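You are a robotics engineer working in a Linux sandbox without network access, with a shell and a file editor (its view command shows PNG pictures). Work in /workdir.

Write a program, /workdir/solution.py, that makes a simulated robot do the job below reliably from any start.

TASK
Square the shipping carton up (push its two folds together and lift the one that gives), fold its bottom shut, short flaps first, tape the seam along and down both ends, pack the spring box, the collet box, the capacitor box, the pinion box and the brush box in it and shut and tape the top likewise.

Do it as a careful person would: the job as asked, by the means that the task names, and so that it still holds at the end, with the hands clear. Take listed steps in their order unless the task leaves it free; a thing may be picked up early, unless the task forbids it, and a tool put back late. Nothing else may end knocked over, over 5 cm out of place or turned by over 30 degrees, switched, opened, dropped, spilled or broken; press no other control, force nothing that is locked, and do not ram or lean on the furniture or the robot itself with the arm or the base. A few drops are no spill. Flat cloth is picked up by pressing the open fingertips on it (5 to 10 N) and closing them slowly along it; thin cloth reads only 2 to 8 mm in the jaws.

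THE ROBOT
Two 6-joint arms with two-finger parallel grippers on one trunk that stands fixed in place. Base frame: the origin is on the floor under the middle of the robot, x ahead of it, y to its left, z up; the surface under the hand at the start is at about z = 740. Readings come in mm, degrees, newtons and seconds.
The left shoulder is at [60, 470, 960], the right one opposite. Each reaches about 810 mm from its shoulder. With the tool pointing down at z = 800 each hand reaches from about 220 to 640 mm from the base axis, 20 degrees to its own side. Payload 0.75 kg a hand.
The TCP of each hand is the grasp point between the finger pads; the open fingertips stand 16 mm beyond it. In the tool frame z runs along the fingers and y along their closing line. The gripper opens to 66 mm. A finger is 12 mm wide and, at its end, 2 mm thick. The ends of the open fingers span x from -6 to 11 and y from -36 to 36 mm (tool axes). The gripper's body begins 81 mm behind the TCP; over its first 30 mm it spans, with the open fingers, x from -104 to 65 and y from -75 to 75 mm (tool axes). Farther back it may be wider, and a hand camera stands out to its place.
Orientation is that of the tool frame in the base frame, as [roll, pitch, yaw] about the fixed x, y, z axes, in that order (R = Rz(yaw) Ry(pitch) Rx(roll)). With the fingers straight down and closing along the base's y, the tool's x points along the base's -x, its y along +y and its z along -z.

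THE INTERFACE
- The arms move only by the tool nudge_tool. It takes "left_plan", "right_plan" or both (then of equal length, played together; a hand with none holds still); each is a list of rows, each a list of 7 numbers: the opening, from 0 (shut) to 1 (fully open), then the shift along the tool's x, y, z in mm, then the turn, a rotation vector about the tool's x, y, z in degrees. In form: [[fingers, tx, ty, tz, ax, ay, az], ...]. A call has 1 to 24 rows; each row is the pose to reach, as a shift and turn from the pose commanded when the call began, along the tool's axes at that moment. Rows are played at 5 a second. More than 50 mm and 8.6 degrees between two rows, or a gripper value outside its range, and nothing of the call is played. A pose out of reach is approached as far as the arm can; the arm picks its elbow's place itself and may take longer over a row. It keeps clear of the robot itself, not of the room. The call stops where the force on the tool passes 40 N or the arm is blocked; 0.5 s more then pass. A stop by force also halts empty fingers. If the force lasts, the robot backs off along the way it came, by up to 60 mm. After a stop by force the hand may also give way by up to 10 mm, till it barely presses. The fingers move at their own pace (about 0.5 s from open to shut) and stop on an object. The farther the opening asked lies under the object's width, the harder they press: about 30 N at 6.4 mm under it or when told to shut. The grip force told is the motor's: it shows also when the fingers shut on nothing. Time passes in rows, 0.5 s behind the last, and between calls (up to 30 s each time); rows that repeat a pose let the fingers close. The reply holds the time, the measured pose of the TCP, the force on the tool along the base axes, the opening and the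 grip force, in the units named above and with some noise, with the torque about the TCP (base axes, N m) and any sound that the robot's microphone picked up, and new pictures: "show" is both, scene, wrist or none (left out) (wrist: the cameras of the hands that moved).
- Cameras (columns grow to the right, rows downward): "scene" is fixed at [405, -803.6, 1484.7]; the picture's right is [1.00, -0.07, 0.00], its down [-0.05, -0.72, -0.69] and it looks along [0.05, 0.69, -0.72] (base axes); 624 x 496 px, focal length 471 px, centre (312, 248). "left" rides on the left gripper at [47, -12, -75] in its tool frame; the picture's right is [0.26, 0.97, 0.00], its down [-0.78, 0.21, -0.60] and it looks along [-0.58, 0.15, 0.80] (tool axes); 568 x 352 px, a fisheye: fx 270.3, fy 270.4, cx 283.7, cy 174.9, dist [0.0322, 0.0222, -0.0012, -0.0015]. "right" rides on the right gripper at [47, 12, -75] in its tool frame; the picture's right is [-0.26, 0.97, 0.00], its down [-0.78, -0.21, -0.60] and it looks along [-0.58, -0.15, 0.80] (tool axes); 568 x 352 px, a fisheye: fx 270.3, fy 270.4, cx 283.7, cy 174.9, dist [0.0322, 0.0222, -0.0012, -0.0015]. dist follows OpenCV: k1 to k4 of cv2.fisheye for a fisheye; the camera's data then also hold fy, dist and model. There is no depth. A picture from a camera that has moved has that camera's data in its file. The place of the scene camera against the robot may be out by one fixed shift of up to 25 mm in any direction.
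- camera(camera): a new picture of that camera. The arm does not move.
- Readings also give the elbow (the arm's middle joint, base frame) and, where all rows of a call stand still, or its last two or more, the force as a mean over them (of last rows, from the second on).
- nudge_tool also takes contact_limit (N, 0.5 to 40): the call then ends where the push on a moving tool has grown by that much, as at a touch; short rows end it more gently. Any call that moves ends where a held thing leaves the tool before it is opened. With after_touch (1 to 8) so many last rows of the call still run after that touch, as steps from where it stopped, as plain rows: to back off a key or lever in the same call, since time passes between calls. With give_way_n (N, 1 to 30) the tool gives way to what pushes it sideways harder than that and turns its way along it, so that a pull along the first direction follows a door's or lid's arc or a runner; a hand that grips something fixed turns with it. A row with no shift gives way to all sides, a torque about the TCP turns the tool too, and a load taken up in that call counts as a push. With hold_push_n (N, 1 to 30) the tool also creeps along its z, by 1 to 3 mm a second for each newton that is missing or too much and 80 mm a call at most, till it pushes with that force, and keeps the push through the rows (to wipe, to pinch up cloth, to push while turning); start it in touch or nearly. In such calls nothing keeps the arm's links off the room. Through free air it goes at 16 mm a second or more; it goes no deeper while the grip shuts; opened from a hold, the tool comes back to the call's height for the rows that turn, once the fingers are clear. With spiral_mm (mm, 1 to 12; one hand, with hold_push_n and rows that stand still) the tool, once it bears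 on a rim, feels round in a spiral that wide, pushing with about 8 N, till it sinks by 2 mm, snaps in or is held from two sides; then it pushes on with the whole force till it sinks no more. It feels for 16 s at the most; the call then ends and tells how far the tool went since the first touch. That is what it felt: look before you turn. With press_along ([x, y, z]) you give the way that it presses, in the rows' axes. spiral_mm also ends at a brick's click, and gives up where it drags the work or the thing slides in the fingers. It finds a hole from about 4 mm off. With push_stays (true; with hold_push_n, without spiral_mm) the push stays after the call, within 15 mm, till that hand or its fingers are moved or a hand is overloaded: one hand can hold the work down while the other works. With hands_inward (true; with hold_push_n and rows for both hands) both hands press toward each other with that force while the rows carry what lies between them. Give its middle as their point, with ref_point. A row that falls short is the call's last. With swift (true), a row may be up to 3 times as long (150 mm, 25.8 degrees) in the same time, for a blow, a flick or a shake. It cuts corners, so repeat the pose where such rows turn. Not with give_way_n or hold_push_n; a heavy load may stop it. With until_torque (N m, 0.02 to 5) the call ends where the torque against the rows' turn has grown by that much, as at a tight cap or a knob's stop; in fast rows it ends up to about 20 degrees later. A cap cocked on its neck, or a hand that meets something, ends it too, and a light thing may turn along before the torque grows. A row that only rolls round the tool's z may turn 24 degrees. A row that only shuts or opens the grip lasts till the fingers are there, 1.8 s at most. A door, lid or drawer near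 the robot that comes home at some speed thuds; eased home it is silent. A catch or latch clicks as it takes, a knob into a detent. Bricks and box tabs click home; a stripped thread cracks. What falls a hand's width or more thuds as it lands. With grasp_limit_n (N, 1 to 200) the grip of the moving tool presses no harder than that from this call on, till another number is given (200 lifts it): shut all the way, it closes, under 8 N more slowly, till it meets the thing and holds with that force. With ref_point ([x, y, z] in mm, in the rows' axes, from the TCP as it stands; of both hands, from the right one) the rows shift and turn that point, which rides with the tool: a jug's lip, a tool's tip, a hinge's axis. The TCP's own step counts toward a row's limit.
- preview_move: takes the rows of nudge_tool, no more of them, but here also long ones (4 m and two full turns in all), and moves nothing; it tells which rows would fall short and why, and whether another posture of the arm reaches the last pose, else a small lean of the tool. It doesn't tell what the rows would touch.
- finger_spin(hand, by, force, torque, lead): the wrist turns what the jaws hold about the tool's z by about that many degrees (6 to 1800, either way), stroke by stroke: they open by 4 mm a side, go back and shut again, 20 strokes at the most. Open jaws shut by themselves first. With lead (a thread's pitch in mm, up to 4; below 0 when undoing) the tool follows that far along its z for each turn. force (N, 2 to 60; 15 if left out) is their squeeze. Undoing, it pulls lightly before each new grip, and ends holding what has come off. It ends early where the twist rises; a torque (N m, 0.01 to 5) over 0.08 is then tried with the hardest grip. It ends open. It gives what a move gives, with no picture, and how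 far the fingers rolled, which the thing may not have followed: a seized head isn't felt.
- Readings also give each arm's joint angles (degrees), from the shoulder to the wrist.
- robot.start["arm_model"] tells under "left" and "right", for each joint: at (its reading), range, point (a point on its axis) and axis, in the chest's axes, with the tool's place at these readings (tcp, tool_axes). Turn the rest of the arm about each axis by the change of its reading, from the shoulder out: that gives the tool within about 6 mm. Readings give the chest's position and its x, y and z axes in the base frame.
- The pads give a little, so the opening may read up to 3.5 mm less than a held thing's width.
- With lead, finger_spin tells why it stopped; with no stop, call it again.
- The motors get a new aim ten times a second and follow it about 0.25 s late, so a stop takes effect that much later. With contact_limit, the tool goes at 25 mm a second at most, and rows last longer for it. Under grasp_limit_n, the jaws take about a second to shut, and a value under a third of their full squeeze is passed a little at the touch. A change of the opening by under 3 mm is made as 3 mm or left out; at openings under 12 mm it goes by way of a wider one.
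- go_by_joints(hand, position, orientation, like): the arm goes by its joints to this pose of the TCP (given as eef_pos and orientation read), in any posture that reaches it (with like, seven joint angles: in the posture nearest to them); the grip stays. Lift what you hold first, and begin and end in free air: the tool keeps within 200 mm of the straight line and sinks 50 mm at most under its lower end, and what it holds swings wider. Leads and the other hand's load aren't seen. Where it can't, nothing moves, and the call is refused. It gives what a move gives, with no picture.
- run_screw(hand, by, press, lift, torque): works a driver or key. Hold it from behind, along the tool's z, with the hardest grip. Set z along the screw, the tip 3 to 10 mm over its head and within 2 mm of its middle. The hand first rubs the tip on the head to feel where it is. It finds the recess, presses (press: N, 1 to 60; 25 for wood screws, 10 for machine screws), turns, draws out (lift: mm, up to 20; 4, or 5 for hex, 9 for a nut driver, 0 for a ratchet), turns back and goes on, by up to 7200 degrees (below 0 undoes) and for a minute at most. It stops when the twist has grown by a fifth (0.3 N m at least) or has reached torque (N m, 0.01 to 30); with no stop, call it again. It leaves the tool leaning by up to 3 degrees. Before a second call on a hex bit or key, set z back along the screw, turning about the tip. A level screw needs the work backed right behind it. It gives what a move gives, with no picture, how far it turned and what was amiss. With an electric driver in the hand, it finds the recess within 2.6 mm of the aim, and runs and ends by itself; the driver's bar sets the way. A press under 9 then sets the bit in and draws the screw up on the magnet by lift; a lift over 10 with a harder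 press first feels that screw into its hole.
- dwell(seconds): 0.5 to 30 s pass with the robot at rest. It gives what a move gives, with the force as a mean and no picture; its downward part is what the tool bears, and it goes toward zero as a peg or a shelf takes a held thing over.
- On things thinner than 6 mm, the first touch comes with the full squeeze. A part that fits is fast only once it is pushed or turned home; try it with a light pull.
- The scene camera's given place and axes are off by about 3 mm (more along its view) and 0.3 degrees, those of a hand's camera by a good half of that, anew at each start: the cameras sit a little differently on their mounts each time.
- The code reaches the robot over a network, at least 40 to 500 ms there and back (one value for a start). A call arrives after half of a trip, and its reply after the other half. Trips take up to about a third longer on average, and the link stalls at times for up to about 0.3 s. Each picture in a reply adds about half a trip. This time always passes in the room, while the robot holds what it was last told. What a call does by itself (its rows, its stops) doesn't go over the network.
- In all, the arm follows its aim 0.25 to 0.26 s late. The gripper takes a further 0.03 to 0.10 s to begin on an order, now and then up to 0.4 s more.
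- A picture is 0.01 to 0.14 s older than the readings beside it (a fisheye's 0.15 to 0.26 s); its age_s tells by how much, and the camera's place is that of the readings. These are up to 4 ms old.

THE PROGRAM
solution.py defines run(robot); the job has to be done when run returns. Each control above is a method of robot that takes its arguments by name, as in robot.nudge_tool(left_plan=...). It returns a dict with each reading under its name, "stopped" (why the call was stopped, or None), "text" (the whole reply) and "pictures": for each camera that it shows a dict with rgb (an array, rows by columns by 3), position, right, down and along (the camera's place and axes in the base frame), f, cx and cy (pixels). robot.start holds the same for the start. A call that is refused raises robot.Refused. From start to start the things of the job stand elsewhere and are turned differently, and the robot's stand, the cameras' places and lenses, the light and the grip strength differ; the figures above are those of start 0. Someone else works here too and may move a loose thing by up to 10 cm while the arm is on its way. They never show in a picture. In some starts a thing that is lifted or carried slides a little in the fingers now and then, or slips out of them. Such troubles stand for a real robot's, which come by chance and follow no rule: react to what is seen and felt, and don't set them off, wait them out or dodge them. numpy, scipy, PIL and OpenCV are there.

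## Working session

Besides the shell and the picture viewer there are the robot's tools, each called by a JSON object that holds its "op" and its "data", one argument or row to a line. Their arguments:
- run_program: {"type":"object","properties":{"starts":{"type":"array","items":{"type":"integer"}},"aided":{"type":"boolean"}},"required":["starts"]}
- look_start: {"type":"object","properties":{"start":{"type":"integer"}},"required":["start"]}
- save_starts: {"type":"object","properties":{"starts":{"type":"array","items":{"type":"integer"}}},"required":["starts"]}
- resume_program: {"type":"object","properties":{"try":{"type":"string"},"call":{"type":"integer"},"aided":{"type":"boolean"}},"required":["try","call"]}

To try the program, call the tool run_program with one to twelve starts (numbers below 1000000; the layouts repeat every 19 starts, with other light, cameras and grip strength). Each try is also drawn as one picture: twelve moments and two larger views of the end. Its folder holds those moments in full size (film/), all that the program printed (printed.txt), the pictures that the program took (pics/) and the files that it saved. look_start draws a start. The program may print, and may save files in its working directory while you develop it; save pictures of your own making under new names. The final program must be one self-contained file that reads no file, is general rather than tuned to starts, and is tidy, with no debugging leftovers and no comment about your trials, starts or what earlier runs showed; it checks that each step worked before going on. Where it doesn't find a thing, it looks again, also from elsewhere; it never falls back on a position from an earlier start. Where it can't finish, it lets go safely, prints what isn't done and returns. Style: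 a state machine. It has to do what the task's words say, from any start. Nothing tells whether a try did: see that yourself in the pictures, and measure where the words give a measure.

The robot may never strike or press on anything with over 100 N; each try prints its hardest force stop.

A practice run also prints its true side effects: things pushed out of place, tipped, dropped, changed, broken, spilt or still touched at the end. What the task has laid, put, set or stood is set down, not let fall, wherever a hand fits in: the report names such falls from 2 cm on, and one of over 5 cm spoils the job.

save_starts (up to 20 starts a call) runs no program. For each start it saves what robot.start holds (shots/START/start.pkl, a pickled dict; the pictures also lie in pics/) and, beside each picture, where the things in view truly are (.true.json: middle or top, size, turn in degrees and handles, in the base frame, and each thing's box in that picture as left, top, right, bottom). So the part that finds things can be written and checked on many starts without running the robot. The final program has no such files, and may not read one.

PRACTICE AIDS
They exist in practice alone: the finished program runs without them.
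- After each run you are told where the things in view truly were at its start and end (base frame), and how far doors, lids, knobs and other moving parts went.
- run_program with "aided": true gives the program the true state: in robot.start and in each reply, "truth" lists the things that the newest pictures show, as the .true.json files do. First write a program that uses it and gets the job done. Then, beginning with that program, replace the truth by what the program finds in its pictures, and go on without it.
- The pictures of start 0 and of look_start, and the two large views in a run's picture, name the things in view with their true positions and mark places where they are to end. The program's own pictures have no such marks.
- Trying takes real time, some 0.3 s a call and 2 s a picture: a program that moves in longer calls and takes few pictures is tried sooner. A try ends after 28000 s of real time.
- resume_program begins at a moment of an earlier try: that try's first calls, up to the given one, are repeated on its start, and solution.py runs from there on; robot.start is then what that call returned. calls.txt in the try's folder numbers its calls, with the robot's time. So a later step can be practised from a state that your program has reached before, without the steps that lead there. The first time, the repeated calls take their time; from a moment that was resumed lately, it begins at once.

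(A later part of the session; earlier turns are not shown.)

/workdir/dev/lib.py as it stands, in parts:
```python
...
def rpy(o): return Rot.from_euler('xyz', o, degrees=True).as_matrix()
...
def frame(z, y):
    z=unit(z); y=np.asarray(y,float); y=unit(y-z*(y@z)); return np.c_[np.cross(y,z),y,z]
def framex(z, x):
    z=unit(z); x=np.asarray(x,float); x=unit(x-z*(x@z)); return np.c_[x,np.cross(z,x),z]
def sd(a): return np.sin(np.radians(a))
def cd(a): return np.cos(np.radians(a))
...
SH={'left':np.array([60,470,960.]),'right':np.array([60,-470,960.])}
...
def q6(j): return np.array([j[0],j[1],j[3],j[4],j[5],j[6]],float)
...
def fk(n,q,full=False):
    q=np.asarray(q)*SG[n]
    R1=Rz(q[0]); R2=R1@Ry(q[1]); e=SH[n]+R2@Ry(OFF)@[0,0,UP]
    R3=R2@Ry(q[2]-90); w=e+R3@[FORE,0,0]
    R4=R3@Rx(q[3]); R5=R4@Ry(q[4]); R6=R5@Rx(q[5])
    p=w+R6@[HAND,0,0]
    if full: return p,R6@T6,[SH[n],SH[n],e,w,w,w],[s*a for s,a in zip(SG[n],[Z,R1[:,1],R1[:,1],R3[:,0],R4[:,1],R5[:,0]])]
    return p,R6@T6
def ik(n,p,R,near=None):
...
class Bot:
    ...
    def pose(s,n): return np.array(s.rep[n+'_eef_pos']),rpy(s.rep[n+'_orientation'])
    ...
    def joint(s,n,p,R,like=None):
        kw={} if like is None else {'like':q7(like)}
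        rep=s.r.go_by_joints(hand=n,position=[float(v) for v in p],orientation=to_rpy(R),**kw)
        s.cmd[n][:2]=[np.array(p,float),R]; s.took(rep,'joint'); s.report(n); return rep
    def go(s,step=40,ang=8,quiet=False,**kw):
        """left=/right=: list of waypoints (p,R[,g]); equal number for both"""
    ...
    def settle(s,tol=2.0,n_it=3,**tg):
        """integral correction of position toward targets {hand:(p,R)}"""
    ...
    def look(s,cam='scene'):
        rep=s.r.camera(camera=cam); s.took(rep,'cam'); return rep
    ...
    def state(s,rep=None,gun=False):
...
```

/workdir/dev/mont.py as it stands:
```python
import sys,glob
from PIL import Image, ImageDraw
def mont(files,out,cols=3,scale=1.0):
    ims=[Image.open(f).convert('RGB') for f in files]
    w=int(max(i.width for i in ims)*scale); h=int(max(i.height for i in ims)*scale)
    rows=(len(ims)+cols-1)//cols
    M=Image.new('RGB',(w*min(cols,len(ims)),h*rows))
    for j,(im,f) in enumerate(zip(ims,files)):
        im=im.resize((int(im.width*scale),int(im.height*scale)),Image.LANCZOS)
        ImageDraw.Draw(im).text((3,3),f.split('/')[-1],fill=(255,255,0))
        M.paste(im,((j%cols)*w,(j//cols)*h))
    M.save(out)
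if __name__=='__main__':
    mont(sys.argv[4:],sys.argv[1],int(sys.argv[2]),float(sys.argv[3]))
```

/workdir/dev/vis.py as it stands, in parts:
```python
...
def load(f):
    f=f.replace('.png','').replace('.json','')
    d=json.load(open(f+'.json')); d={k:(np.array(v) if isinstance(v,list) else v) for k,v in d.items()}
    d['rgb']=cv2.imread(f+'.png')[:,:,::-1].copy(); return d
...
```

```bash
cd /workdir && cat >> dev/lib.py <<'EOF'

KP=np.array([43,265,227,10.4,37,10.4])*np.pi/180   # N m / deg
SAG=np.array([0,-0.55,-0.6,0,0.1,0]); FRIC=np.array([0.33,0.38,0.5,0.4,0.25,0.35])
def jac(n,q,tip=0):
    p,R,P,A=fk(n,q,True); p=p+tip*R[:,2]
    return np.array([np.r_[np.cross(a,(p-o)/1000),a] for o,a in zip(P,A)]).T
def loaded(b,n,p,R,F,tip=14,g=None):
    """command that makes the hand at (p,R) push with F"""
    q=ik(n,p,R,b.q(n)); dq=jac(n,q,tip)[:3].T@np.asarray(F,float)/KP
    r=fk(n,q+dq+SAG)
    return r if g is None else (*r,g)
def push(b,n,tip=14):
    p,R=b.pose(n); q=ik(n,p,R,b.q(n)); qc=ik(n,b.cmd[n][0],b.cmd[n][1],q)
    if qc is None or q is None: return np.zeros(3)
    w=1/(FRIC*KP)
    return np.linalg.lstsq(jac(n,q,tip)[:3].T*w[:,None],(qc-q-SAG)*KP*w,rcond=None)[0]
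EOF
cat > solution.py <<'EOF'
import sys; sys.path.insert(0,'/workdir/dev')
from lib import *
def run(robot):
    b=Bot(robot)
    c=b.truth['shipping carton']; C=np.array(c['centre']); C[2]=740; X=np.array([cd(c['yaw']),sd(c['yaw']),0]); Y=np.cross(Z,X)
    P=lambda x,y,z: C+x*X+y*Y+z*Z
    RL=frame(-Z*cd(25)+X*sd(25),Y)
    RR=frame(-Z*cd(25)-X*sd(25),-Y)
    tip=lambda p,R: p-16*R[:,2]
    b.joint('left',tip(P(-130,0,120),RL),RL); b.joint('right',tip(P(280,0,120),RR),RR)
    b.go(left=(tip(P(-125,0,40),RL),RL,0.6),right=(tip(P(275,0,40),RR),RR,0.6),quiet=True)
    b.settle(tol=1,n_it=4,left=(tip(P(-122,0,7),RL),RL),right=(tip(P(272,0,7),RR),RR))
    pl=tip(P(-116,0,6),RL); pr=tip(P(266,0,6),RR)
    for F,h in ((3,0),(6,0),(6,30),(9,30),(12,30),(15,30),(18,30),(22,30),(26,30)):
        b.go(left=loaded(b,'left',pl,RL,F*X),right=loaded(b,'right',pr+h*Z,RR,-F*X),step=10,show='scene',quiet=True); b.state(b.rep)
        print('   F',F,push(b,'left'),push(b,'right'),b.pose('left')[0]-pl,b.pose('right')[0]-pr,b.pose('right')[0]-b.cmd['right'][0])
        if b.rep['stopped']: break
EOF
```

```text
(no output)
```

{"op": "run_program", "data": {
  "starts": [18],
  "aided": true
}}

```text
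start 18: the program ran to its end; ended at 25 s after 16 calls; force stops 0; side effects: none; picture: runs/007_start18/film.png
truly, at the start (base frame, mm): shipping carton middle [463.0, -45.0, 742.0], turned -90.0 degrees; spring box middle [440.0, 269.0, 753.0], turned -82.0 degrees; shipping carton inside top [421.0, -45.0, 818.0], turned -90.0 degrees; collet box middle [370.0, 283.0, 755.0], turned -106.0 degrees; capacitor box middle [462.0, 148.0, 756.0], turned -169.0 degrees; pinion box middle [515.0, 281.0, 758.0], turned -7.0 degrees; brush box middle [593.0, 277.0, 752.0], turned 98.0 degrees; shipping carton front bottom flap middle [377.0, -44.0, 742.0], turned to 0.0 degrees (shut 90.0, open 0.0); shipping carton back bottom flap middle [376.0, -194.0, 751.0], turned to 0.0 degrees (shut 90.0, open 0.0); shipping carton left bottom flap middle [381.0, -9.0, 748.0], turned to 0.0 degrees (shut 90.0, open 0.0); shipping carton right bottom flap middle [380.0, -229.0, 744.0], turned to -0.0 degrees (shut 90.0, open 0.0); shipping carton left wall middle [463.0, -10.0, 748.0], turned to 2.0 degrees (shut 90.0, open 0.0); shipping carton back wall middle [462.0, -195.0, 751.0], turned to 178.0 degrees (shut 90.0, open 0.0); shipping carton right wall middle [462.0, -230.0, 744.0], turned to 2.0 degrees (shut 90.0, open 0.0); shipping carton front top flap middle [550.0, -45.0, 742.0], turned to 0.0 degrees (shut 90.0, open 0.0); shipping carton left top flap middle [546.0, -10.0, 748.0], turned to 0.0 degrees (shut 90.0, open 0.0)
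truly, at the end (base frame, mm): shipping carton middle [447.0, -80.0, 742.0], turned -83.0 degrees; spring box middle [440.0, 269.0, 753.0], turned -82.0 degrees; shipping carton inside top [405.0, -86.0, 818.0], turned -83.0 degrees; collet box middle [370.0, 283.0, 755.0], turned -106.0 degrees; capacitor box middle [462.0, 148.0, 756.0], turned -169.0 degrees; pinion box middle [515.0, 281.0, 758.0], turned -7.0 degrees; brush box middle [593.0, 277.0, 752.0], turned 98.0 degrees; shipping carton left bottom flap middle [361.0, -56.0, 748.0], turned to 0.0 degrees (shut 90.0, open 0.0); shipping carton front bottom flap middle [361.0, -91.0, 742.0], turned to 0.0 degrees (shut 90.0, open 0.0); shipping carton back wall middle [466.0, -229.0, 751.0], turned to 178.0 degrees (shut 90.0, open 0.0); shipping carton back bottom flap middle [380.0, -240.0, 751.0], turned to 0.0 degrees (shut 90.0, open 0.0); shipping carton left wall middle [443.0, -46.0, 748.0], turned to 2.0 degrees (shut 90.0, open 0.0); shipping carton right wall middle [470.0, -264.0, 744.0], turned to 2.0 degrees (shut 90.0, open 0.0); shipping carton right bottom flap middle [388.0, -274.0, 744.0], turned to -0.0 degrees (shut 90.0, open 0.0); shipping carton back top flap middle [551.0, -218.0, 751.0], turned to 0.0 degrees (shut 90.0, open 0.0); shipping carton right top flap middle [552.0, -254.0, 744.0], turned to -0.0 degrees (shut 90.0, open 0.0)
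truly, parts that move: shipping carton front bottom flap turns from 90 (shut) to 0 (open) degrees: 0 at the start, 0 to 0 on the way, 0 at the end; shipping carton back bottom flap turns from 90 (shut) to 0 (open) degrees: 0 at the start, 0 to 0 on the way, 0 at the end; shipping carton left bottom flap turns from 90 (shut) to 0 (open) degrees: 0 at the start, 0 to 0 on the way, 0 at the end; shipping carton right bottom flap turns from 90 (shut) to 0 (open) degrees: -0 at the start, -0 to -0 on the way, -0 at the end; shipping carton left wall turns from 90 (shut) to 0 (open) degrees: 2 at the start, 2 to 2 on the way, 2 at the end; shipping carton back wall turns from 90 (shut) to 0 (open) degrees: 178 at the start, 178 to 178 on the way, 178 at the end; shipping carton right wall turns from 90 (shut) to 0 (open) degrees: 2 at the start, 2 to 2 on the way, 2 at the end; shipping carton front top flap turns from 90 (shut) to 0 (open) degrees: 0 at the start, 0 to 0 on the way, 0 at the end
#1 t=2.2 l at [456.   94.7 863.6] d=[ -7.    2.9 -10.9] r=[1.3 1.3 0.1] F=[-9.   7.4  1. ] op=65.9  
#2 t=5.2 r at [ 459.6 -330.7  862.7] d=[ -3.4   1.1 -11.8] r=[-0.8  1.8 -0.1] F=[ 9.6  2.7 -1.9] op=65.9  
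   settled left [ 3.6  1.6 -0.6] # 7
   settled right [-1.  -0.3 -1.4] # 7
#8 C[462.0, -47.0, 742.0] yaw-90.0 tilt0 LW=2 LBF=0 LTF=0 BW=178 RBF=-0 FBF=0 BTF=0 FTF=0 BBF=0 
   F 3 [ 2.  -3.9 -2.8] [-0.1  3.  -2. ] [-3.9 -7.6  2.8] [3.5 1.6 0.6] [  1.2 -15.4  -8.2]
#9 C[462.0, -47.0, 742.0] yaw-90.0 tilt0 LW=2 LBF=0 LTF=0 BW=178 RBF=-0 FBF=0 BTF=0 FTF=0 BBF=0 
   F 6 [ 1.4 -6.3 -5.3] [-0.7  5.7 -2.1] [-3.7 -8.3  3. ] [4.  1.9 0.6] [  5.7 -30.8 -10.8]
#10 C[452.0, -69.0, 742.0] yaw-86.0 tilt0 RW=2 BW=178 LW=2 RBF=-0 RTF=-0 BBF=0 LBF=0 LTF=0 BTF=0 
   F 6 [ 0.2 -0.   1.5] [-1.6 -1.1  3.3] [-23.3 -31.4   4.7] [-6.8 32.1 28.9] [ -4.7  -1.6 -13.2]
#11 C[449.0, -77.0, 742.0] yaw-84.0 tilt0 RW=2 BW=178 LW=2 RBF=-0 BBF=0 LBF=0 RTF=-0 LTF=0 BTF=0 
   F 9 [ 0.4 -1.2 -0.3] [-0.2  0.3  1.7] [-32.  -43.3   7.3] [-12.5  43.9  30.8] [ -6.   -5.9 -14.3]
#12 C[447.0, -80.0, 742.0] yaw-83.0 tilt0 BW=178 RW=2 LW=2 RBF=-0 BBF=0 LBF=0 RTF=-0 BTF=0 LTF=0 
   F 12 [-0.2  0.1  1.5] [-0.   0.2  1.5] [-46.7 -60.1  10.2] [-17.2  60.7  34. ] [ -5.9  -5.  -14.3]
#13 C[447.0, -80.0, 742.0] yaw-83.0 tilt0 BW=178 RW=2 LW=2 LBF=0 BBF=0 RBF=-0 FBF=0 BTF=0 RTF=-0 
   F 15 [ 0.2 -0.4  1.2] [-0.5  0.2  0.8] [-60.  -73.4  13. ] [-21.4  75.7  37.6] [ -4.8  -5.8 -14. ]
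#14 C[447.0, -80.0, 742.0] yaw-83.0 tilt0 BW=178 LBF=0 LW=2 RW=2 BBF=0 RBF=-0 FBF=0 BTF=0 RTF=-0 
   F 18 [ 0.5 -1.  -0.2] [-0.2  0.2  1.3] [-72.9 -87.3  16.7] [-28.2  91.2  40.3] [ -5.9  -5.8 -14.7]
#15 C[447.0, -80.0, 742.0] yaw-83.0 tilt0 LBF=0 BW=178 FBF=0 LW=2 BBF=0 RW=2 RBF=-0 BTF=0 RTF=-0 
   F 22 [ 0.  -0.1  1.2] [-0.1  0.6 -0. ] [ -91.8 -106.1   21.6] [-35.5 111.1  45.4] [ -4.9  -6.2 -14.4]
#16 C[447.0, -80.0, 742.0] yaw-83.0 tilt0 LBF=0 FBF=0 BW=178 BBF=0 LW=2 RW=2 RBF=-0 BTF=0 RTF=-0 
   F 26 [-0.3  0.5  2.2] [0.1 0.6 0. ] [-109.3 -124.4   27.4] [-44.8 131.2  49.9] [ -5.3  -6.  -14.9]
```

```bash
cd /workdir && cat > solution.py <<'EOF'
import sys; sys.path.insert(0,'/workdir/dev')
from lib import *
def run(robot):
    b=Bot(robot)
    c=b.truth['shipping carton']; C=np.array(c['centre']); C[2]=740; X=np.array([cd(c['yaw']),sd(c['yaw']),0]); Y=np.cross(Z,X)
    P=lambda x,y,z: C+x*X+y*Y+z*Z
    RL=framex(-Z*cd(20)+X*sd(20),-Y)
    RR=framex(-Z*cd(35)-X*sd(35),-Y)
    op=22
    tl=lambda p: p-16*RL[:,2]
    tr=lambda p: p-16*RR[:,2]+op/2*RR[:,1]*np.sign(RR[2,1])
    b.joint('left',tl(P(-130,0,120)),RL); b.joint('right',tr(P(280,0,120)),RR)
    b.go(left=(tl(P(-125,0,40)),RL,0.),right=(tr(P(275,0,40)),RR,op/66),quiet=True)
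    b.settle(tol=1,n_it=4,left=(tl(P(-120,0,3)),RL),right=(tr(P(270,0,3)),RR))
    b.look('left'); b.look('right')
    pl=tl(P(-113,0,2)); pr=tr(P(256,0,2))
    for F,h in ((3,0),(6,0),(6,15),(6,30),(9,30),(12,30),(15,30),(18,30),(22,30)):
        b.go(left=loaded(b,'left',pl,RL,F*X-2*Z),right=loaded(b,'right',pr+h*Z,RR,-F*X),step=10,show='both',quiet=True); b.state(b.rep)
        print('   F',F,push(b,'left'),push(b,'right'),b.pose('left')[0]-pl,b.pose('right')[0]-pr,b.pose('right')[0]-b.cmd['right'][0])
        if b.rep['stopped'] or np.linalg.norm(b.pose('right')[0]-pr-h*Z)>30: break
EOF
```

```text
(no output)
```

{"op": "run_program", "data": {
  "starts": [18],
  "aided": true
}}

```text
start 18: the program ran to its end; ended at 25 s after 17 calls; force stops 0; side effects: sp carton left is still touched; picture: runs/008_start18/film.png
truly, at the start (base frame, mm): shipping carton middle [463.0, -45.0, 742.0], turned -90.0 degrees; spring box middle [440.0, 269.0, 753.0], turned -82.0 degrees; shipping carton inside top [421.0, -45.0, 818.0], turned -90.0 degrees; collet box middle [370.0, 283.0, 755.0], turned -106.0 degrees; capacitor box middle [462.0, 148.0, 756.0], turned -169.0 degrees; pinion box middle [515.0, 281.0, 758.0], turned -7.0 degrees; brush box middle [593.0, 277.0, 752.0], turned 98.0 degrees; shipping carton front bottom flap middle [377.0, -44.0, 742.0], turned to 0.0 degrees (shut 90.0, open 0.0); shipping carton back bottom flap middle [376.0, -194.0, 751.0], turned to 0.0 degrees (shut 90.0, open 0.0); shipping carton left bottom flap middle [381.0, -9.0, 748.0], turned to 0.0 degrees (shut 90.0, open 0.0); shipping carton right bottom flap middle [380.0, -229.0, 744.0], turned to -0.0 degrees (shut 90.0, open 0.0);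 shipping carton left wall middle [463.0, -10.0, 748.0], turned to 2.0 degrees (shut 90.0, open 0.0); shipping carton back wall middle [462.0, -195.0, 751.0], turned to 178.0 degrees (shut 90.0, open 0.0); shipping carton right wall middle [462.0, -230.0, 744.0], turned to 2.0 degrees (shut 90.0, open 0.0); shipping carton front top flap middle [550.0, -45.0, 742.0], turned to 0.0 degrees (shut 90.0, open 0.0); shipping carton left top flap middle [546.0, -10.0, 748.0], turned to 0.0 degrees (shut 90.0, open 0.0)
truly, at the end (base frame, mm): shipping carton middle [461.0, -75.0, 743.0], turned -85.0 degrees; spring box middle [440.0, 269.0, 753.0], turned -82.0 degrees; shipping carton inside top [419.0, -79.0, 819.0], turned -85.0 degrees; collet box middle [370.0, 283.0, 755.0], turned -106.0 degrees; capacitor box middle [462.0, 148.0, 756.0], turned -169.0 degrees; pinion box middle [515.0, 281.0, 758.0], turned -7.0 degrees; brush box middle [593.0, 277.0, 752.0], turned 98.0 degrees; shipping carton back wall middle [474.0, -224.0, 751.0], turned to 178.0 degrees (shut 90.0, open 0.0); shipping carton left wall middle [457.0, -40.0, 750.0], turned to 2.0 degrees (shut 90.0, open 0.0); shipping carton right bottom flap middle [396.0, -267.0, 744.0], turned to -0.0 degrees (shut 90.0, open 0.0); shipping carton back bottom flap middle [388.0, -232.0, 750.0], turned to 0.0 degrees (shut 90.0, open 0.0); shipping carton right top flap middle [560.0, -251.0, 744.0], turned to -0.1 degrees (shut 90.0, open 0.0); shipping carton left bottom flap middle [375.0, -47.0, 750.0], turned to 0.0 degrees (shut 90.0, open 0.0); shipping carton back top flap middle [560.0, -216.0, 750.0], turned to 0.1 degrees (shut 90.0, open 0.0); shipping carton left top flap middle [539.0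, -32.0, 750.0], turned to 0.0 degrees (shut 90.0, open 0.0); shipping carton front bottom flap middle [375.0, -83.0, 743.0], turned to 0.0 degrees (shut 90.0, open 0.0)
truly, parts that move: shipping carton front bottom flap turns from 90 (shut) to 0 (open) degrees: 0 at the start, 0 to 0 on the way, 0 at the end; shipping carton back bottom flap turns from 90 (shut) to 0 (open) degrees: 0 at the start, 0 to 0 on the way, 0 at the end; shipping carton left bottom flap turns from 90 (shut) to 0 (open) degrees: 0 at the start, 0 to 0 on the way, 0 at the end; shipping carton right bottom flap turns from 90 (shut) to 0 (open) degrees: -0 at the start, -0 to -0 on the way, -0 at the end; shipping carton left wall turns from 90 (shut) to 0 (open) degrees: 2 at the start, 2 to 13.3 on the way, 2 at the end; shipping carton back wall turns from 90 (shut) to 0 (open) degrees: 178 at the start, 166.8 to 178 on the way, 178 at the end; shipping carton right wall turns from 90 (shut) to 0 (open) degrees: 2 at the start, 2 to 13.3 on the way, 2 at the end; shipping carton front top flap turns from 90 (shut) to 0 (open) degrees: 0 at the start, 0 to 0 on the way, 0 at the end
#1 t=1.5 l at [455.9  94.3 864.1] d=[ -7.1   3.8 -10.9] r=[ 1.4  1.5 -0.2] F=[-9.1  8.1  0.6] op=65.9  
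#2 t=3.5 r at [ 459.8 -324.4  867.8] d=[ -3.2   0.8 -11.6] r=[-0.6  1.7  0.1] F=[ 9.3  1.3 -2.3] op=65.9  
   settled left [ 2.8 -0.2 -0.4] # 7
   settled right [-0.2 -0.2 -1. ] # 7
#10 C[464.0, -44.0, 742.0] yaw-90.0 tilt0 RW=2 LW=2 RTF=-0 BW=178 LTF=0 LBF=0 RBF=-0 BTF=0 BBF=0 
   F 3 [ 1.9 -4.9 -5. ] [ 0.5  4.  -3.1] [ 1.5 -1.2  0.5] [ 2.8 -1.8  2. ] [  0.7 -17.9  -7.2]
#11 C[465.0, -44.0, 742.0] yaw-90.0 tilt0 RW=2 LW=2 RTF=-0 BW=178 LTF=0 LBF=0 RBF=-0 BTF=0 BBF=0 
   F 6 [ 1.1 -7.2 -8.8] [-0.1  6.8 -3.2] [ 1.7 -0.9  0.5] [ 4.4 -1.3  2.3] [  6.3 -32.4  -9.9]
#12 C[465.0, -44.0, 744.0] yaw-89.0 tilt1 RW=2 LW=2 RTF=-0 BW=178 LTF=0 LBF=0 RBF=-0 BTF=0 BBF=0 
   F 6 [ 0.9 -7.1 -9.1] [-2.2  5.6 -0.4] [ 1.6 -0.8  0.5] [ 4.8 -1.5  9.5] [  6.9 -32.9 -18.1]
#13 C[465.0, -43.0, 749.0] yaw-89.0 tilt4 RW=2 LW=2 RTF=-0 BW=178 LTF=0 LBF=0 RBF=-0 BTF=0 BBF=0 
   F 6 [ 0.7 -7.  -9.3] [-1.9  5.8 -2. ] [ 1.6 -0.8  0.5] [ 5.3 -0.4 25.6] [  7.6 -32.2 -17.3]
#14 C[465.0, -43.0, 749.0] yaw-89.0 tilt4 RW=2 LW=2 RTF=-0 BW=178 LTF=0 LBF=0 RBF=-0 BTF=0 BBF=0 
   F 9 [  0.9 -10.3 -11.3] [-1.5  9.1 -3.6] [ 1.5 -0.5  0.6] [ 5.9 -0.1 27.8] [ 12.6 -47.  -18.5]
#15 C[466.0, -44.0, 742.0] yaw-89.0 tilt0 LW=13 RW=13 BW=167 RTF=-0 LTF=0 LBF=0 RBF=-0 BTF=0 BBF=-0 
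   F 12 [  0.9 -13.4 -15.5] [-1.9 12.1 -5.3] [ 1.9 -1.3  1. ] [ 8.6  1.2 31.6] [ 20.1 -60.8 -18.3]
#16 C[466.0, -59.0, 742.0] yaw-88.0 tilt0 RW=2 LW=2 BW=178 RBF=-0 LBF=0 LTF=0 BTF=0 BBF=0 FBF=-0 
   F 15 [  0.7 -14.1 -14.6] [-2.2 12.7 -5. ] [ -8.3 -15.1   2.4] [ 6.6 13.5 35.1] [ 23.4 -63.3 -18.4]
#17 C[460.0, -74.0, 743.0] yaw-85.0 tilt0 BW=178 LW=2 RBF=-0 BBF=0 RTF=-0 LBF=0 BTF=0 LTF=0 FBF=0 
   F 18 [  0.2 -14.1 -14.6] [-2.6 12.3 -3.8] [-21.  -31.8   5.3] [ 2.6 29.4 37.7] [ 25.  -62.  -19.5]
```

```bash
cd /workdir && python3 -c "
import sys; sys.path.insert(0,'dev')
from lib import *
lg=pickle.load(open('runs/008_start18/log.pkl','rb'))
for e in lg[13:]:
    print(e['n'],[l for l in e['rep']['text'].split('\n') if not l.startswith(('left_o','right_o','chest','left_e','right_e','left_g','right_g','left_j','right_j'))], [ (np.array(e['rep'][n+'_eef_pos'])-e['cmd'][n][0]) for n in SH])
"; python3 dev/mont.py view/a.png 3 1.0 $(ls runs/008_start18/pics/*scene.png | tail -n 4 | head -3)  $(ls runs/008_start18/pics/*right.png | tail -n 4 | head -3) $(ls runs/008_start18/pics/*left.png | tail -n 4 | head -3)
```

```text
14 ['clock: 18.6', 'left_force: [1.8, 18.9, 7.4]', 'left_ft_torque: [0.39, -0.16, -0.16]', 'right_force: [9.8, -19.8, -3.9]', 'right_ft_torque: [-0.52, 0.12, 0.44]', "left joints allow a turn about the tool's z of: [200.0, -150.0]", "right joints allow a turn about the tool's z of: [200.0, -140.0]"] [array([ 34.7,  51.1, -16. ]), array([ 12.6, -47. , -18.5])]
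15 ['clock: 20.4', 'left_force: [4.1, 24.1, 9.5]', 'left_ft_torque: [0.54, 0.22, -0.35]', 'right_force: [5.3, -25.3, -0.9]', 'right_ft_torque: [-0.8, -0.11, 0.39]', "left joints allow a turn about the tool's z of: [200.0, -150.0]", "right joints allow a turn about the tool's z of: [200.0, -140.0]"] [array([ 48.1,  66.3, -19.9]), array([ 20.1, -60.8, -18.3])]
16 ['clock: 22.8', 'left_force: [2.6, -1.2, -0.2]', 'left_ft_torque: [0.09, 0.01, -0.18]', 'right_force: [0.9, -1.2, 0.5]', 'right_ft_torque: [-0.03, -0.01, 0.07]', "left joints allow a turn about the tool's z of: [200.0, -150.0]", "right joints allow a turn about the tool's z of: [200.0, -140.0]"] [array([ 51.3,  68. , -22.9]), array([ 23.4, -63.3, -18.4])]
17 ['clock: 24.6', 'left_force: [4.1, -2.4, -1.3]', 'left_ft_torque: [0.1, 0.05, -0.04]', 'right_force: [1.2, -0.6, -0.3]', 'right_ft_torque: [-0.11, -0.06, 0.05]', "left joints allow a turn about the tool's z of: [200.0, -150.0]", "right joints allow a turn about the tool's z of: [200.0, -140.0]"] [array([ 52.5,  66.3, -24.6]), array([ 25. , -62. , -19.5])]
```

View /workdir/view/a.png

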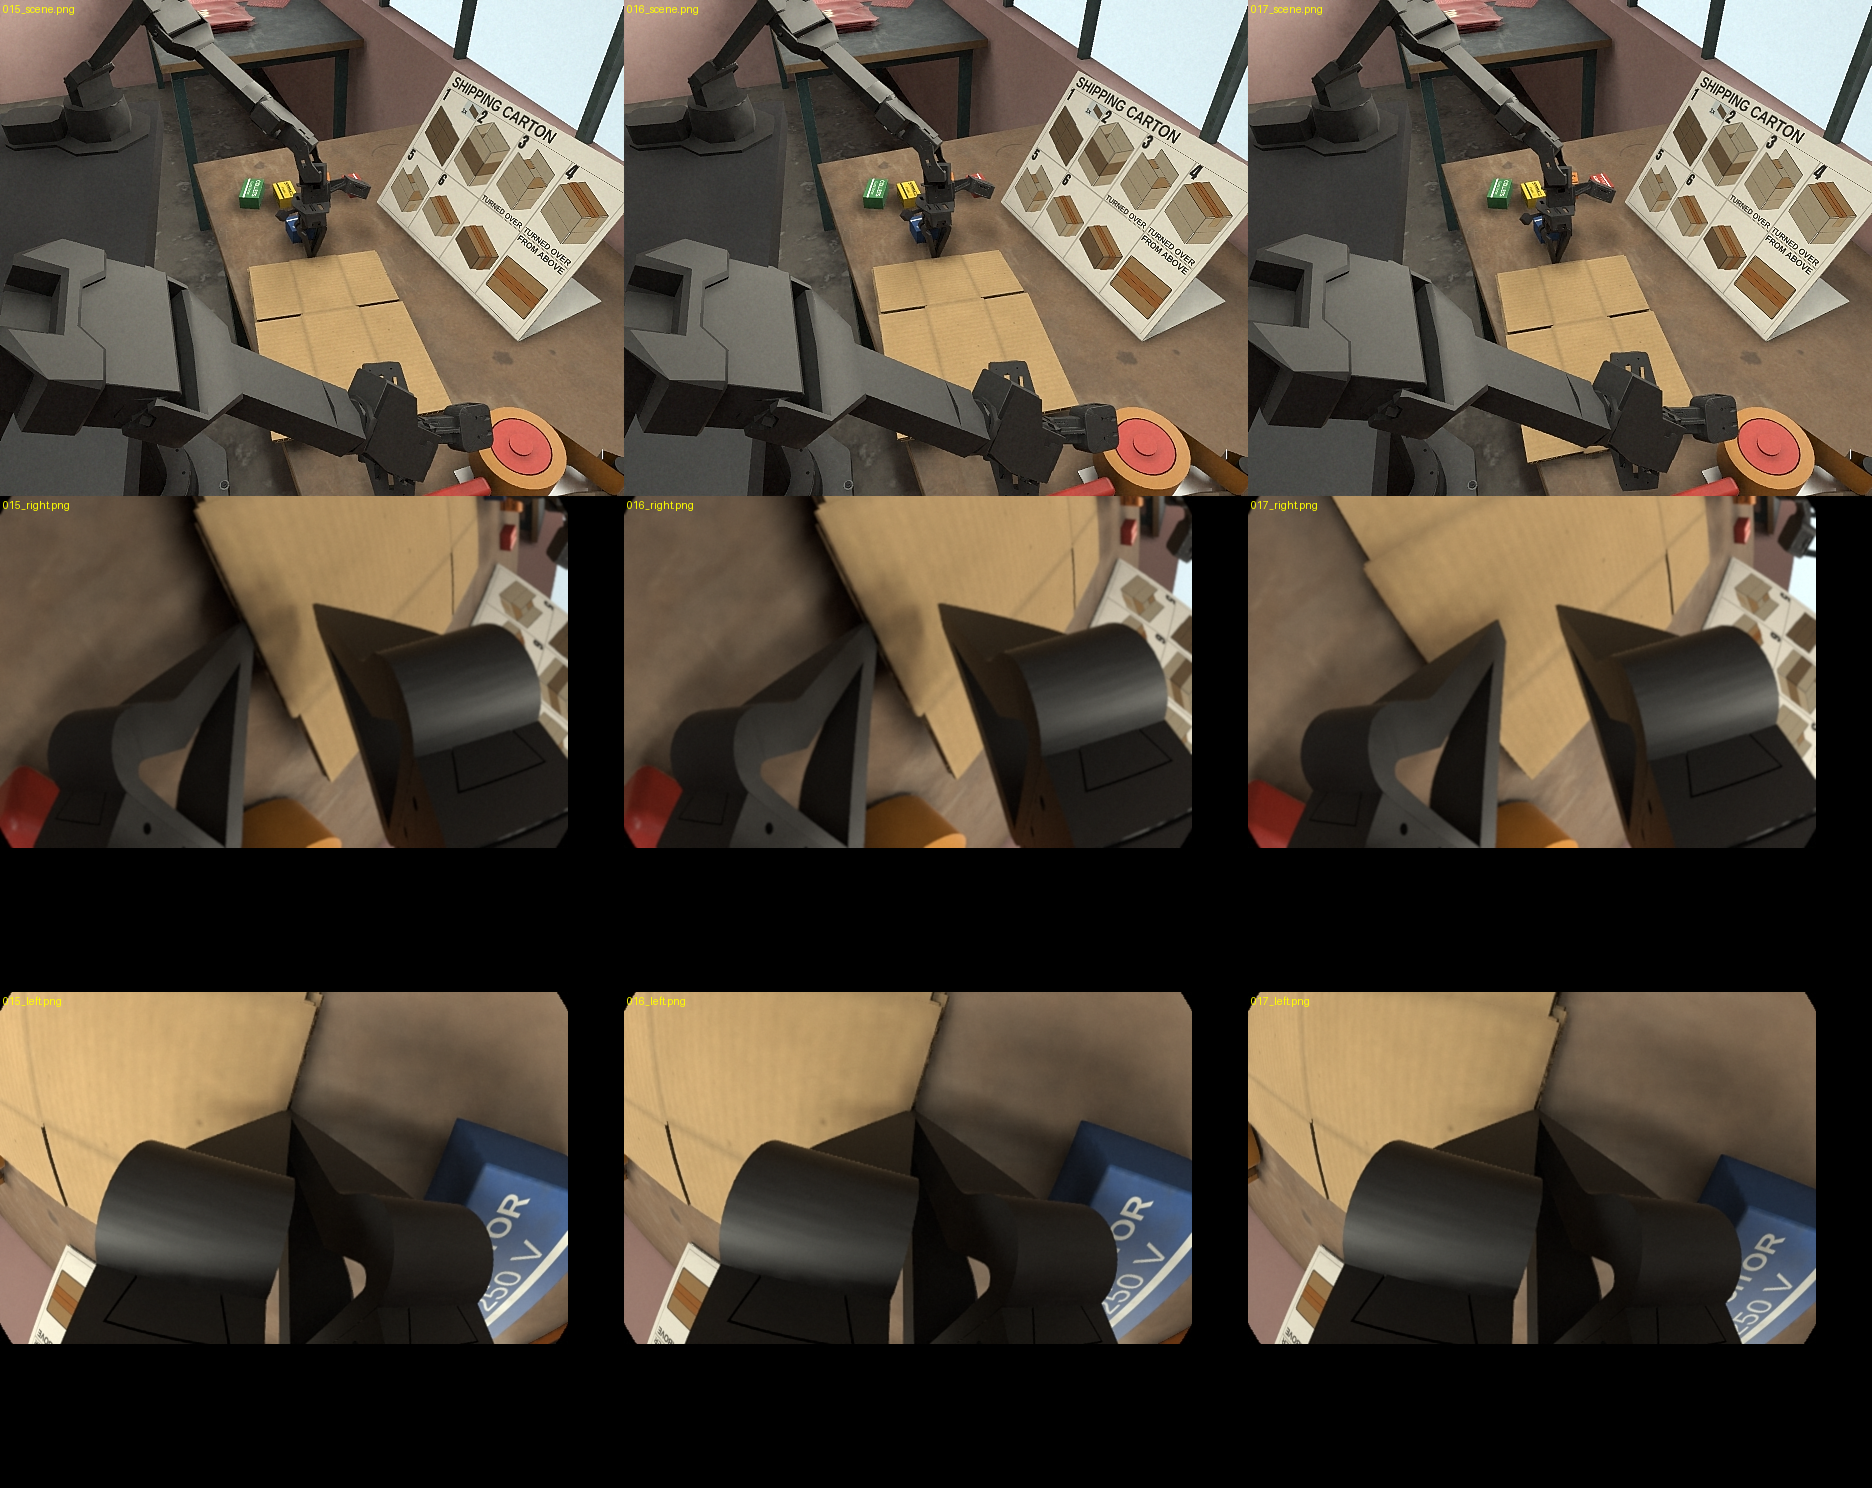

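```bash
cd /workdir && cat > dev/an2.py <<'EOF'
import sys; sys.path.insert(0,'/workdir/dev')
from lib import *
np.set_printoptions(precision=2)
for run,ks in (('008_start18',range(10,16)),('006_start2',range(8,14)),('004_start2',range(7,23,2))):
  lg=pickle.load(open('runs/'+run+'/log.pkl','rb'))
  for n in SH:
    print(run,n)
    for k in ks:
        e=lg[k-1]
        r=e['rep']
        if n+'_eef_pos' not in r: continue
        q=q6(r[n+'_joint angles']); p=np.array(r[n+'_eef_pos']); R=rpy(r[n+'_orientation'])
        qm=ik(n,p,R,q); qc=ik(n,e['cmd'][n][0],e['cmd'][n][1],q)
        tau=jac(n,q).T@np.r_[r[n+'_force'],r[n+'_ft_torque']]
        print(k,qc-qm-SAG,tau)
EOF
python3 dev/an2.py | head -29
cat > solution.py <<'EOF'
import sys; sys.path.insert(0,'/workdir/dev')
from lib import *
def run(robot):
    b=Bot(robot)
    R=frame(-Z,[0,1,0]); p=np.array([330,-480,770.])
    b.joint('right',p+100*Z,R); b.go(right=(p,R,0.0),quiet=True)
    for i in range(12):
        b.go(right=(b.cmd['right'][0]-4*Z,None))
        if b.rep['stopped']: break
    b.joint('right',p+30*Z,R)
    b.go(right=(p-28*Z,None))
    for i in range(12):
        b.go(right=(b.cmd['right'][0]+[0,8,0],None))
        if b.rep['stopped']: break
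EOF
```

```text
008_start18 left
10 [ 1.77 -0.28  0.92  1.3  -1.09 -0.43] [-2.61 -4.3  -2.46 -0.29 -0.48  0.06]
11 [ 3.75 -0.22  0.16  1.85 -0.95 -0.01] [-5.6  -4.29 -2.12 -1.16 -0.47 -0.06]
12 [ 3.78 -0.18  0.04  1.68 -0.87 -0.05] [-5.71 -4.03 -1.74 -1.21 -0.36 -0.03]
13 [ 3.81 -0.16 -0.03  1.53 -0.79  0.09] [-5.59 -3.45 -1.21 -1.19 -0.1   0.01]
14 [ 5.57 -0.2  -0.36  3.11 -1.17  0.05] [-8.21 -1.96  1.54 -2.49  0.93 -0.2 ]
15 [ 7.5  -0.31 -0.74  3.64 -1.34  0.22] [-11.04  -2.49   1.76  -3.12   1.17  -0.23]
008_start18 right
10 [ 2.09  0.02  0.19  1.26  0.11 -0.51] [-3.32 -2.33  0.6  -1.03 -0.17  0.12]
11 [ 3.75 -0.07  0.21  2.36  0.69 -0.38] [-5.01 -1.03  0.82 -1.74 -1.11 -0.16]
12 [ 3.79 -1.28  0.44  1.8   1.23  0.19] [-6.48  1.83 -0.63 -1.5  -3.08 -0.15]
13 [ 3.84 -1.28  0.46  1.44  0.97  0.69] [-6.59  1.   -1.86 -1.23 -3.29 -0.13]
14 [ 5.56 -1.07  0.35  2.87  1.18  0.38] [-9.31  0.6  -1.84 -2.18 -3.58 -0.29]
15 [ 7.32 -0.77  0.2   3.36  1.63  0.41] [-10.94  -0.01  -0.7   -2.93  -3.5   -0.4 ]
006_start2 left
8 [-0.06  0.26 -0.73 -0.03 -0.02  0.21] [-0.04 -1.42  2.57 -0.08  1.86 -0.04]
9 [-0.07  0.26 -0.7   0.06 -0.14  0.12] [-0.29 -1.32  2.4  -0.15  1.7  -0.07]
10 [-0.05  0.25 -0.64  0.06 -0.3   0.23] [ 0.23 -1.29  2.37 -0.01  1.73 -0.05]
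11 [-0.03  0.24 -0.59  0.2  -0.42  0.03] [-0.48 -1.84  1.99 -0.16  1.59 -0.11]
12 [ 0.02  0.23 -0.57  0.05 -0.57  0.2 ] [-0.36 -3.54  1.2  -0.05  1.5  -0.08]
13 [ 0.06  0.19 -0.47  0.19 -0.82  0.11] [-0.74 -3.27  1.3  -0.11  1.51 -0.07]
006_start2 right
8 [ 2.55 -0.88  1.33  0.89 -0.42  0.72] [-4.06 -1.91 -3.97 -0.89 -2.41 -0.21]
9 [ 2.57 -1.4   0.91  0.84  0.15  0.71] [-3.93  0.31 -3.11 -0.91 -2.78 -0.09]
10 [ 2.63 -1.36  0.74  0.92  0.46  0.7 ] [-4.37  0.04 -3.36 -1.13 -2.91 -0.17]
11 [ 3.03 -1.27  0.78  1.12  0.41  0.79] [-4.24 -0.46 -3.76 -1.07 -2.93 -0.25]
12 [ 4.23 -0.91  0.58  1.48  0.61  1.02] [-6.65 -0.99 -3.64 -2.   -2.7  -0.26]
13 [ 6.17 -0.65  0.52  2.29  0.49  1.22] [-7.92 -0.72 -1.45 -3.06 -1.17 -0.33]
004_start2 left
```

{"op": "run_program", "data": {
  "starts": [18],
  "aided": true
}}

```text
start 18: the program ran to its end; ended at 31 s after 28 calls; force stops 0; side effects: none; picture: runs/009_start18/film.png
truly, at the start (base frame, mm): shipping carton middle [463.0, -45.0, 742.0], turned -90.0 degrees; spring box middle [440.0, 269.0, 753.0], turned -82.0 degrees; shipping carton inside top [421.0, -45.0, 818.0], turned -90.0 degrees; collet box middle [370.0, 283.0, 755.0], turned -106.0 degrees; capacitor box middle [462.0, 148.0, 756.0], turned -169.0 degrees; pinion box middle [515.0, 281.0, 758.0], turned -7.0 degrees; brush box middle [593.0, 277.0, 752.0], turned 98.0 degrees; shipping carton front bottom flap middle [377.0, -44.0, 742.0], turned to 0.0 degrees (shut 90.0, open 0.0); shipping carton back bottom flap middle [376.0, -194.0, 751.0], turned to 0.0 degrees (shut 90.0, open 0.0); shipping carton left bottom flap middle [381.0, -9.0, 748.0], turned to 0.0 degrees (shut 90.0, open 0.0); shipping carton right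 bottom flap middle [380.0, -229.0, 744.0], turned to -0.0 degrees (shut 90.0, open 0.0); shipping carton left wall middle [463.0, -10.0, 748.0], turned to 2.0 degrees (shut 90.0, open 0.0); shipping carton back wall middle [462.0, -195.0, 751.0], turned to 178.0 degrees (shut 90.0, open 0.0); shipping carton right wall middle [462.0, -230.0, 744.0], turned to 2.0 degrees (shut 90.0, open 0.0); shipping carton front top flap middle [550.0, -45.0, 742.0], turned to 0.0 degrees (shut 90.0, open 0.0); shipping carton left top flap middle [546.0, -10.0, 748.0], turned to 0.0 degrees (shut 90.0, open 0.0)
truly, at the end (base frame, mm): shipping carton middle [463.0, -45.0, 742.0], turned -90.0 degrees; spring box middle [440.0, 269.0, 753.0], turned -82.0 degrees; shipping carton inside top [421.0, -45.0, 818.0], turned -90.0 degrees; collet box middle [370.0, 283.0, 755.0], turned -106.0 degrees; capacitor box middle [462.0, 148.0, 756.0], turned -169.0 degrees; pinion box middle [515.0, 281.0, 758.0], turned -7.0 degrees; brush box middle [593.0, 277.0, 752.0], turned 98.0 degrees; shipping carton right bottom flap middle [380.0, -229.0, 744.0], turned to -0.0 degrees (shut 90.0, open 0.0); shipping carton back bottom flap middle [376.0, -194.0, 751.0], turned to 0.0 degrees (shut 90.0, open 0.0); shipping carton right wall middle [462.0, -230.0, 744.0], turned to 2.0 degrees (shut 90.0, open 0.0); shipping carton back wall middle [462.0, -195.0, 751.0], turned to 178.0 degrees (shut 90.0, open 0.0); shipping carton right top flap middle [545.0, -230.0, 744.0], turned to -0.0 degrees (shut 90.0, open 0.0); shipping carton back top flap middle [549.0, -195.0, 751.0], turned to 0.0 degrees (shut 90.0, open 0.0); red tape gun middle [607.0, -383.0, 769.0], turned 13.0 degrees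; shipping carton front bottom flap middle [377.0, -44.0, 742.0], turned to 0.0 degrees (shut 90.0, open 0.0); shipping carton left bottom flap middle [381.0, -9.0, 748.0], turned to 0.0 degrees (shut 90.0, open 0.0)
truly, parts that move: shipping carton front bottom flap turns from 90 (shut) to 0 (open) degrees: 0 at the start, 0 to 0 on the way, 0 at the end; shipping carton back bottom flap turns from 90 (shut) to 0 (open) degrees: 0 at the start, 0 to 0 on the way, 0 at the end; shipping carton left bottom flap turns from 90 (shut) to 0 (open) degrees: 0 at the start, 0 to 0 on the way, 0 at the end; shipping carton right bottom flap turns from 90 (shut) to 0 (open) degrees: -0 at the start, -0 to -0 on the way, -0 at the end; shipping carton left wall turns from 90 (shut) to 0 (open) degrees: 2 at the start, 2 to 2 on the way, 2 at the end; shipping carton back wall turns from 90 (shut) to 0 (open) degrees: 178 at the start, 178 to 178 on the way, 178 at the end; shipping carton right wall turns from 90 (shut) to 0 (open) degrees: 2 at the start, 2 to 2 on the way, 2 at the end; shipping carton front top flap turns from 90 (shut) to 0 (open) degrees: 0 at the start, 0 to 0 on the way, 0 at the end
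 0.1 2.8] op=0.0  
#5 t=6.6 r at [ 329.4 -479.   757.4] d=[-0.6  1.  -0.6] r=[-0.2  0.1  0.2] F=[1.3 0.6 3.4] op=0.0  
#6 t=7.6 r at [ 329.2 -479.1  753.4] d=[-0.8  0.9 -0.6] r=[-0.2  0.1  0.2] F=[0.8 0.4 3.9] op=0.0  
#7 t=8.7 r at [ 328.9 -479.   749.3] d=[-1.1  1.  -0.7] r=[-0.2  0.1  0.2] F=[1.2 0.2 3.7] op=0.0  
#8 t=9.7 r at [ 328.1 -479.1  745.2] d=[-1.9  0.9 -0.8] r=[-0.2  0.3  0.2] F=[0.2 1.5 3.5] op=0.0  
#9 t=10.7 r at [ 328.  -479.1  741. ] d=[-2.   0.9 -1. ] r=[-0.2  0.2  0.2] F=[ 0.3 -0.3  3.3] op=0.0  
#10 t=11.7 r at [ 327.6 -479.1  736.5] d=[-2.4  0.9 -1.5] r=[-0.2  0.2  0.2] F=[0.1 0.  3.3] op=0.0  
#11 t=12.7 r at [ 326.6 -479.4  732.5] d=[-3.4  0.6 -1.5] r=[-0.2  0.4  0.2] F=[-2.1  1.   3.5] op=0.0  
#12 t=13.7 r at [ 325.7 -479.3  728.1] d=[-4.3  0.7 -1.9] r=[-0.2  0.6  0.2] F=[-2.5  0.4  4.3] op=0.0  
#13 t=14.7 r at [ 324.8 -479.3  724.1] d=[-5.2  0.7 -1.9] r=[-0.2  0.6  0.2] F=[-4.2  0.   3.3] op=0.0  
#14 t=15.7 r at [ 324.4 -479.2  719.9] d=[-5.6  0.8 -2.1] r=[-0.2  0.7  0.2] F=[-3.3 -0.1  4.3] op=0.0  
#15 t=17.1 r at [ 322.5 -478.2  792.8] d=[-7.5  1.8 -7.2] r=[0.2 1.6 0.3] F=[-0.4  2.2 -4.4] op=0.0  
#16 t=18.4 r at [ 327.7 -478.7  741.7] d=[-2.3  1.3 -0.3] r=[0.1 0.4 0.1] F=[-0.5 -0.4  3.4] op=0.0  
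#17 t=19.4 r at [ 328.  -472.7  741.4] d=[-2.  -0.7 -0.6] r=[0.1 0.4 0.1] F=[ 0.  -0.9  3.5] op=0.0  
#18 t=20.4 r at [ 328.  -465.3  741.1] d=[-2.  -1.3 -0.9] r=[0.1 0.4 0.1] F=[ 0.3 -2.5  2.9] op=0.0  
#19 t=21.4 r at [ 327.6 -457.6  740.8] d=[-2.4 -1.6 -1.2] r=[0.1 0.4 0.1] F=[-0.6 -0.7  2.8] op=0.0  
#20 t=22.4 r at [ 326.5 -449.6  740.9] d=[-3.5 -1.6 -1.1] r=[-0.   0.5  0.1] F=[-3.9 -0.7  2.5] op=0.0  
#21 t=23.6 r at [ 326.1 -442.   741.1] d=[-3.9 -2.  -0.9] r=[-0.   0.6 -0. ] F=[-4.3 -2.   3.1] op=0.0  
#22 t=24.7 r at [ 325.  -434.5  740.7] d=[-5.  -2.5 -1.3] r=[-0.   0.6  0.1] F=[-3.2 -2.2  3. ] op=0.0  
#23 t=25.7 r at [ 323.6 -426.2  740.1] d=[-6.4 -2.2 -1.9] r=[-0.1  0.8  0.1] F=[-5.5 -2.5  2.8] op=0.0  
#24 t=26.7 r at [ 323.4 -418.7  739.6] d=[-6.6 -2.7 -2.4] r=[-0.1  0.8  0.1] F=[-5.4 -2.3  3.5] op=0.0  
#25 t=27.7 r at [ 323.3 -410.6  739. ] d=[-6.7 -2.6 -3. ] r=[-0.1  0.9  0.1] F=[-5.3 -2.8  4.5] op=0.0  
#26 t=28.7 r at [ 324.1 -403.2  739.9] d=[-5.9 -3.2 -2.1] r=[-0.1  0.8  0.1] F=[-6.3 -2.5  2.1] op=0.0  
#27 t=29.8 r at [ 323.6 -395.3  739.5] d=[-6.4 -3.3 -2.5] r=[-0.2  0.9  0.1] F=[-5.7 -3.4  2.8] op=0.0  
#28 t=30.8 r at [ 323.5 -387.5  739.7] d=[-6.5 -3.5 -2.3] r=[-0.2  0.9  0. ] F=[-6.  -3.6  2.6] op=0.0
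```

```bash
cd /workdir && cat > solution.py <<'EOF'
import sys; sys.path.insert(0,'/workdir/dev')
from lib import *
def run(robot):
    b=Bot(robot)
    R=frame(-Z,[0,1,0]); p=np.array([600,-470,762.])
    b.joint('right',p+100*Z,R); b.go(right=(p,R,0.0),quiet=True)
    for i in range(9):
        b.go(right=(b.cmd['right'][0]-5*Z,None))
        if b.rep['stopped']: break
    b.joint('right',p+30*Z,R)
    b.go(right=(p-35*Z,None))
    for i in range(10):
        b.go(right=(b.cmd['right'][0]+[0,10,0],None))
        if b.rep['stopped']: break
    b.joint('right',p+50*Z,R)
EOF
sed -i 's/600,-470,762/590,-540,762/' solution.py
```

```text
(no output)
```

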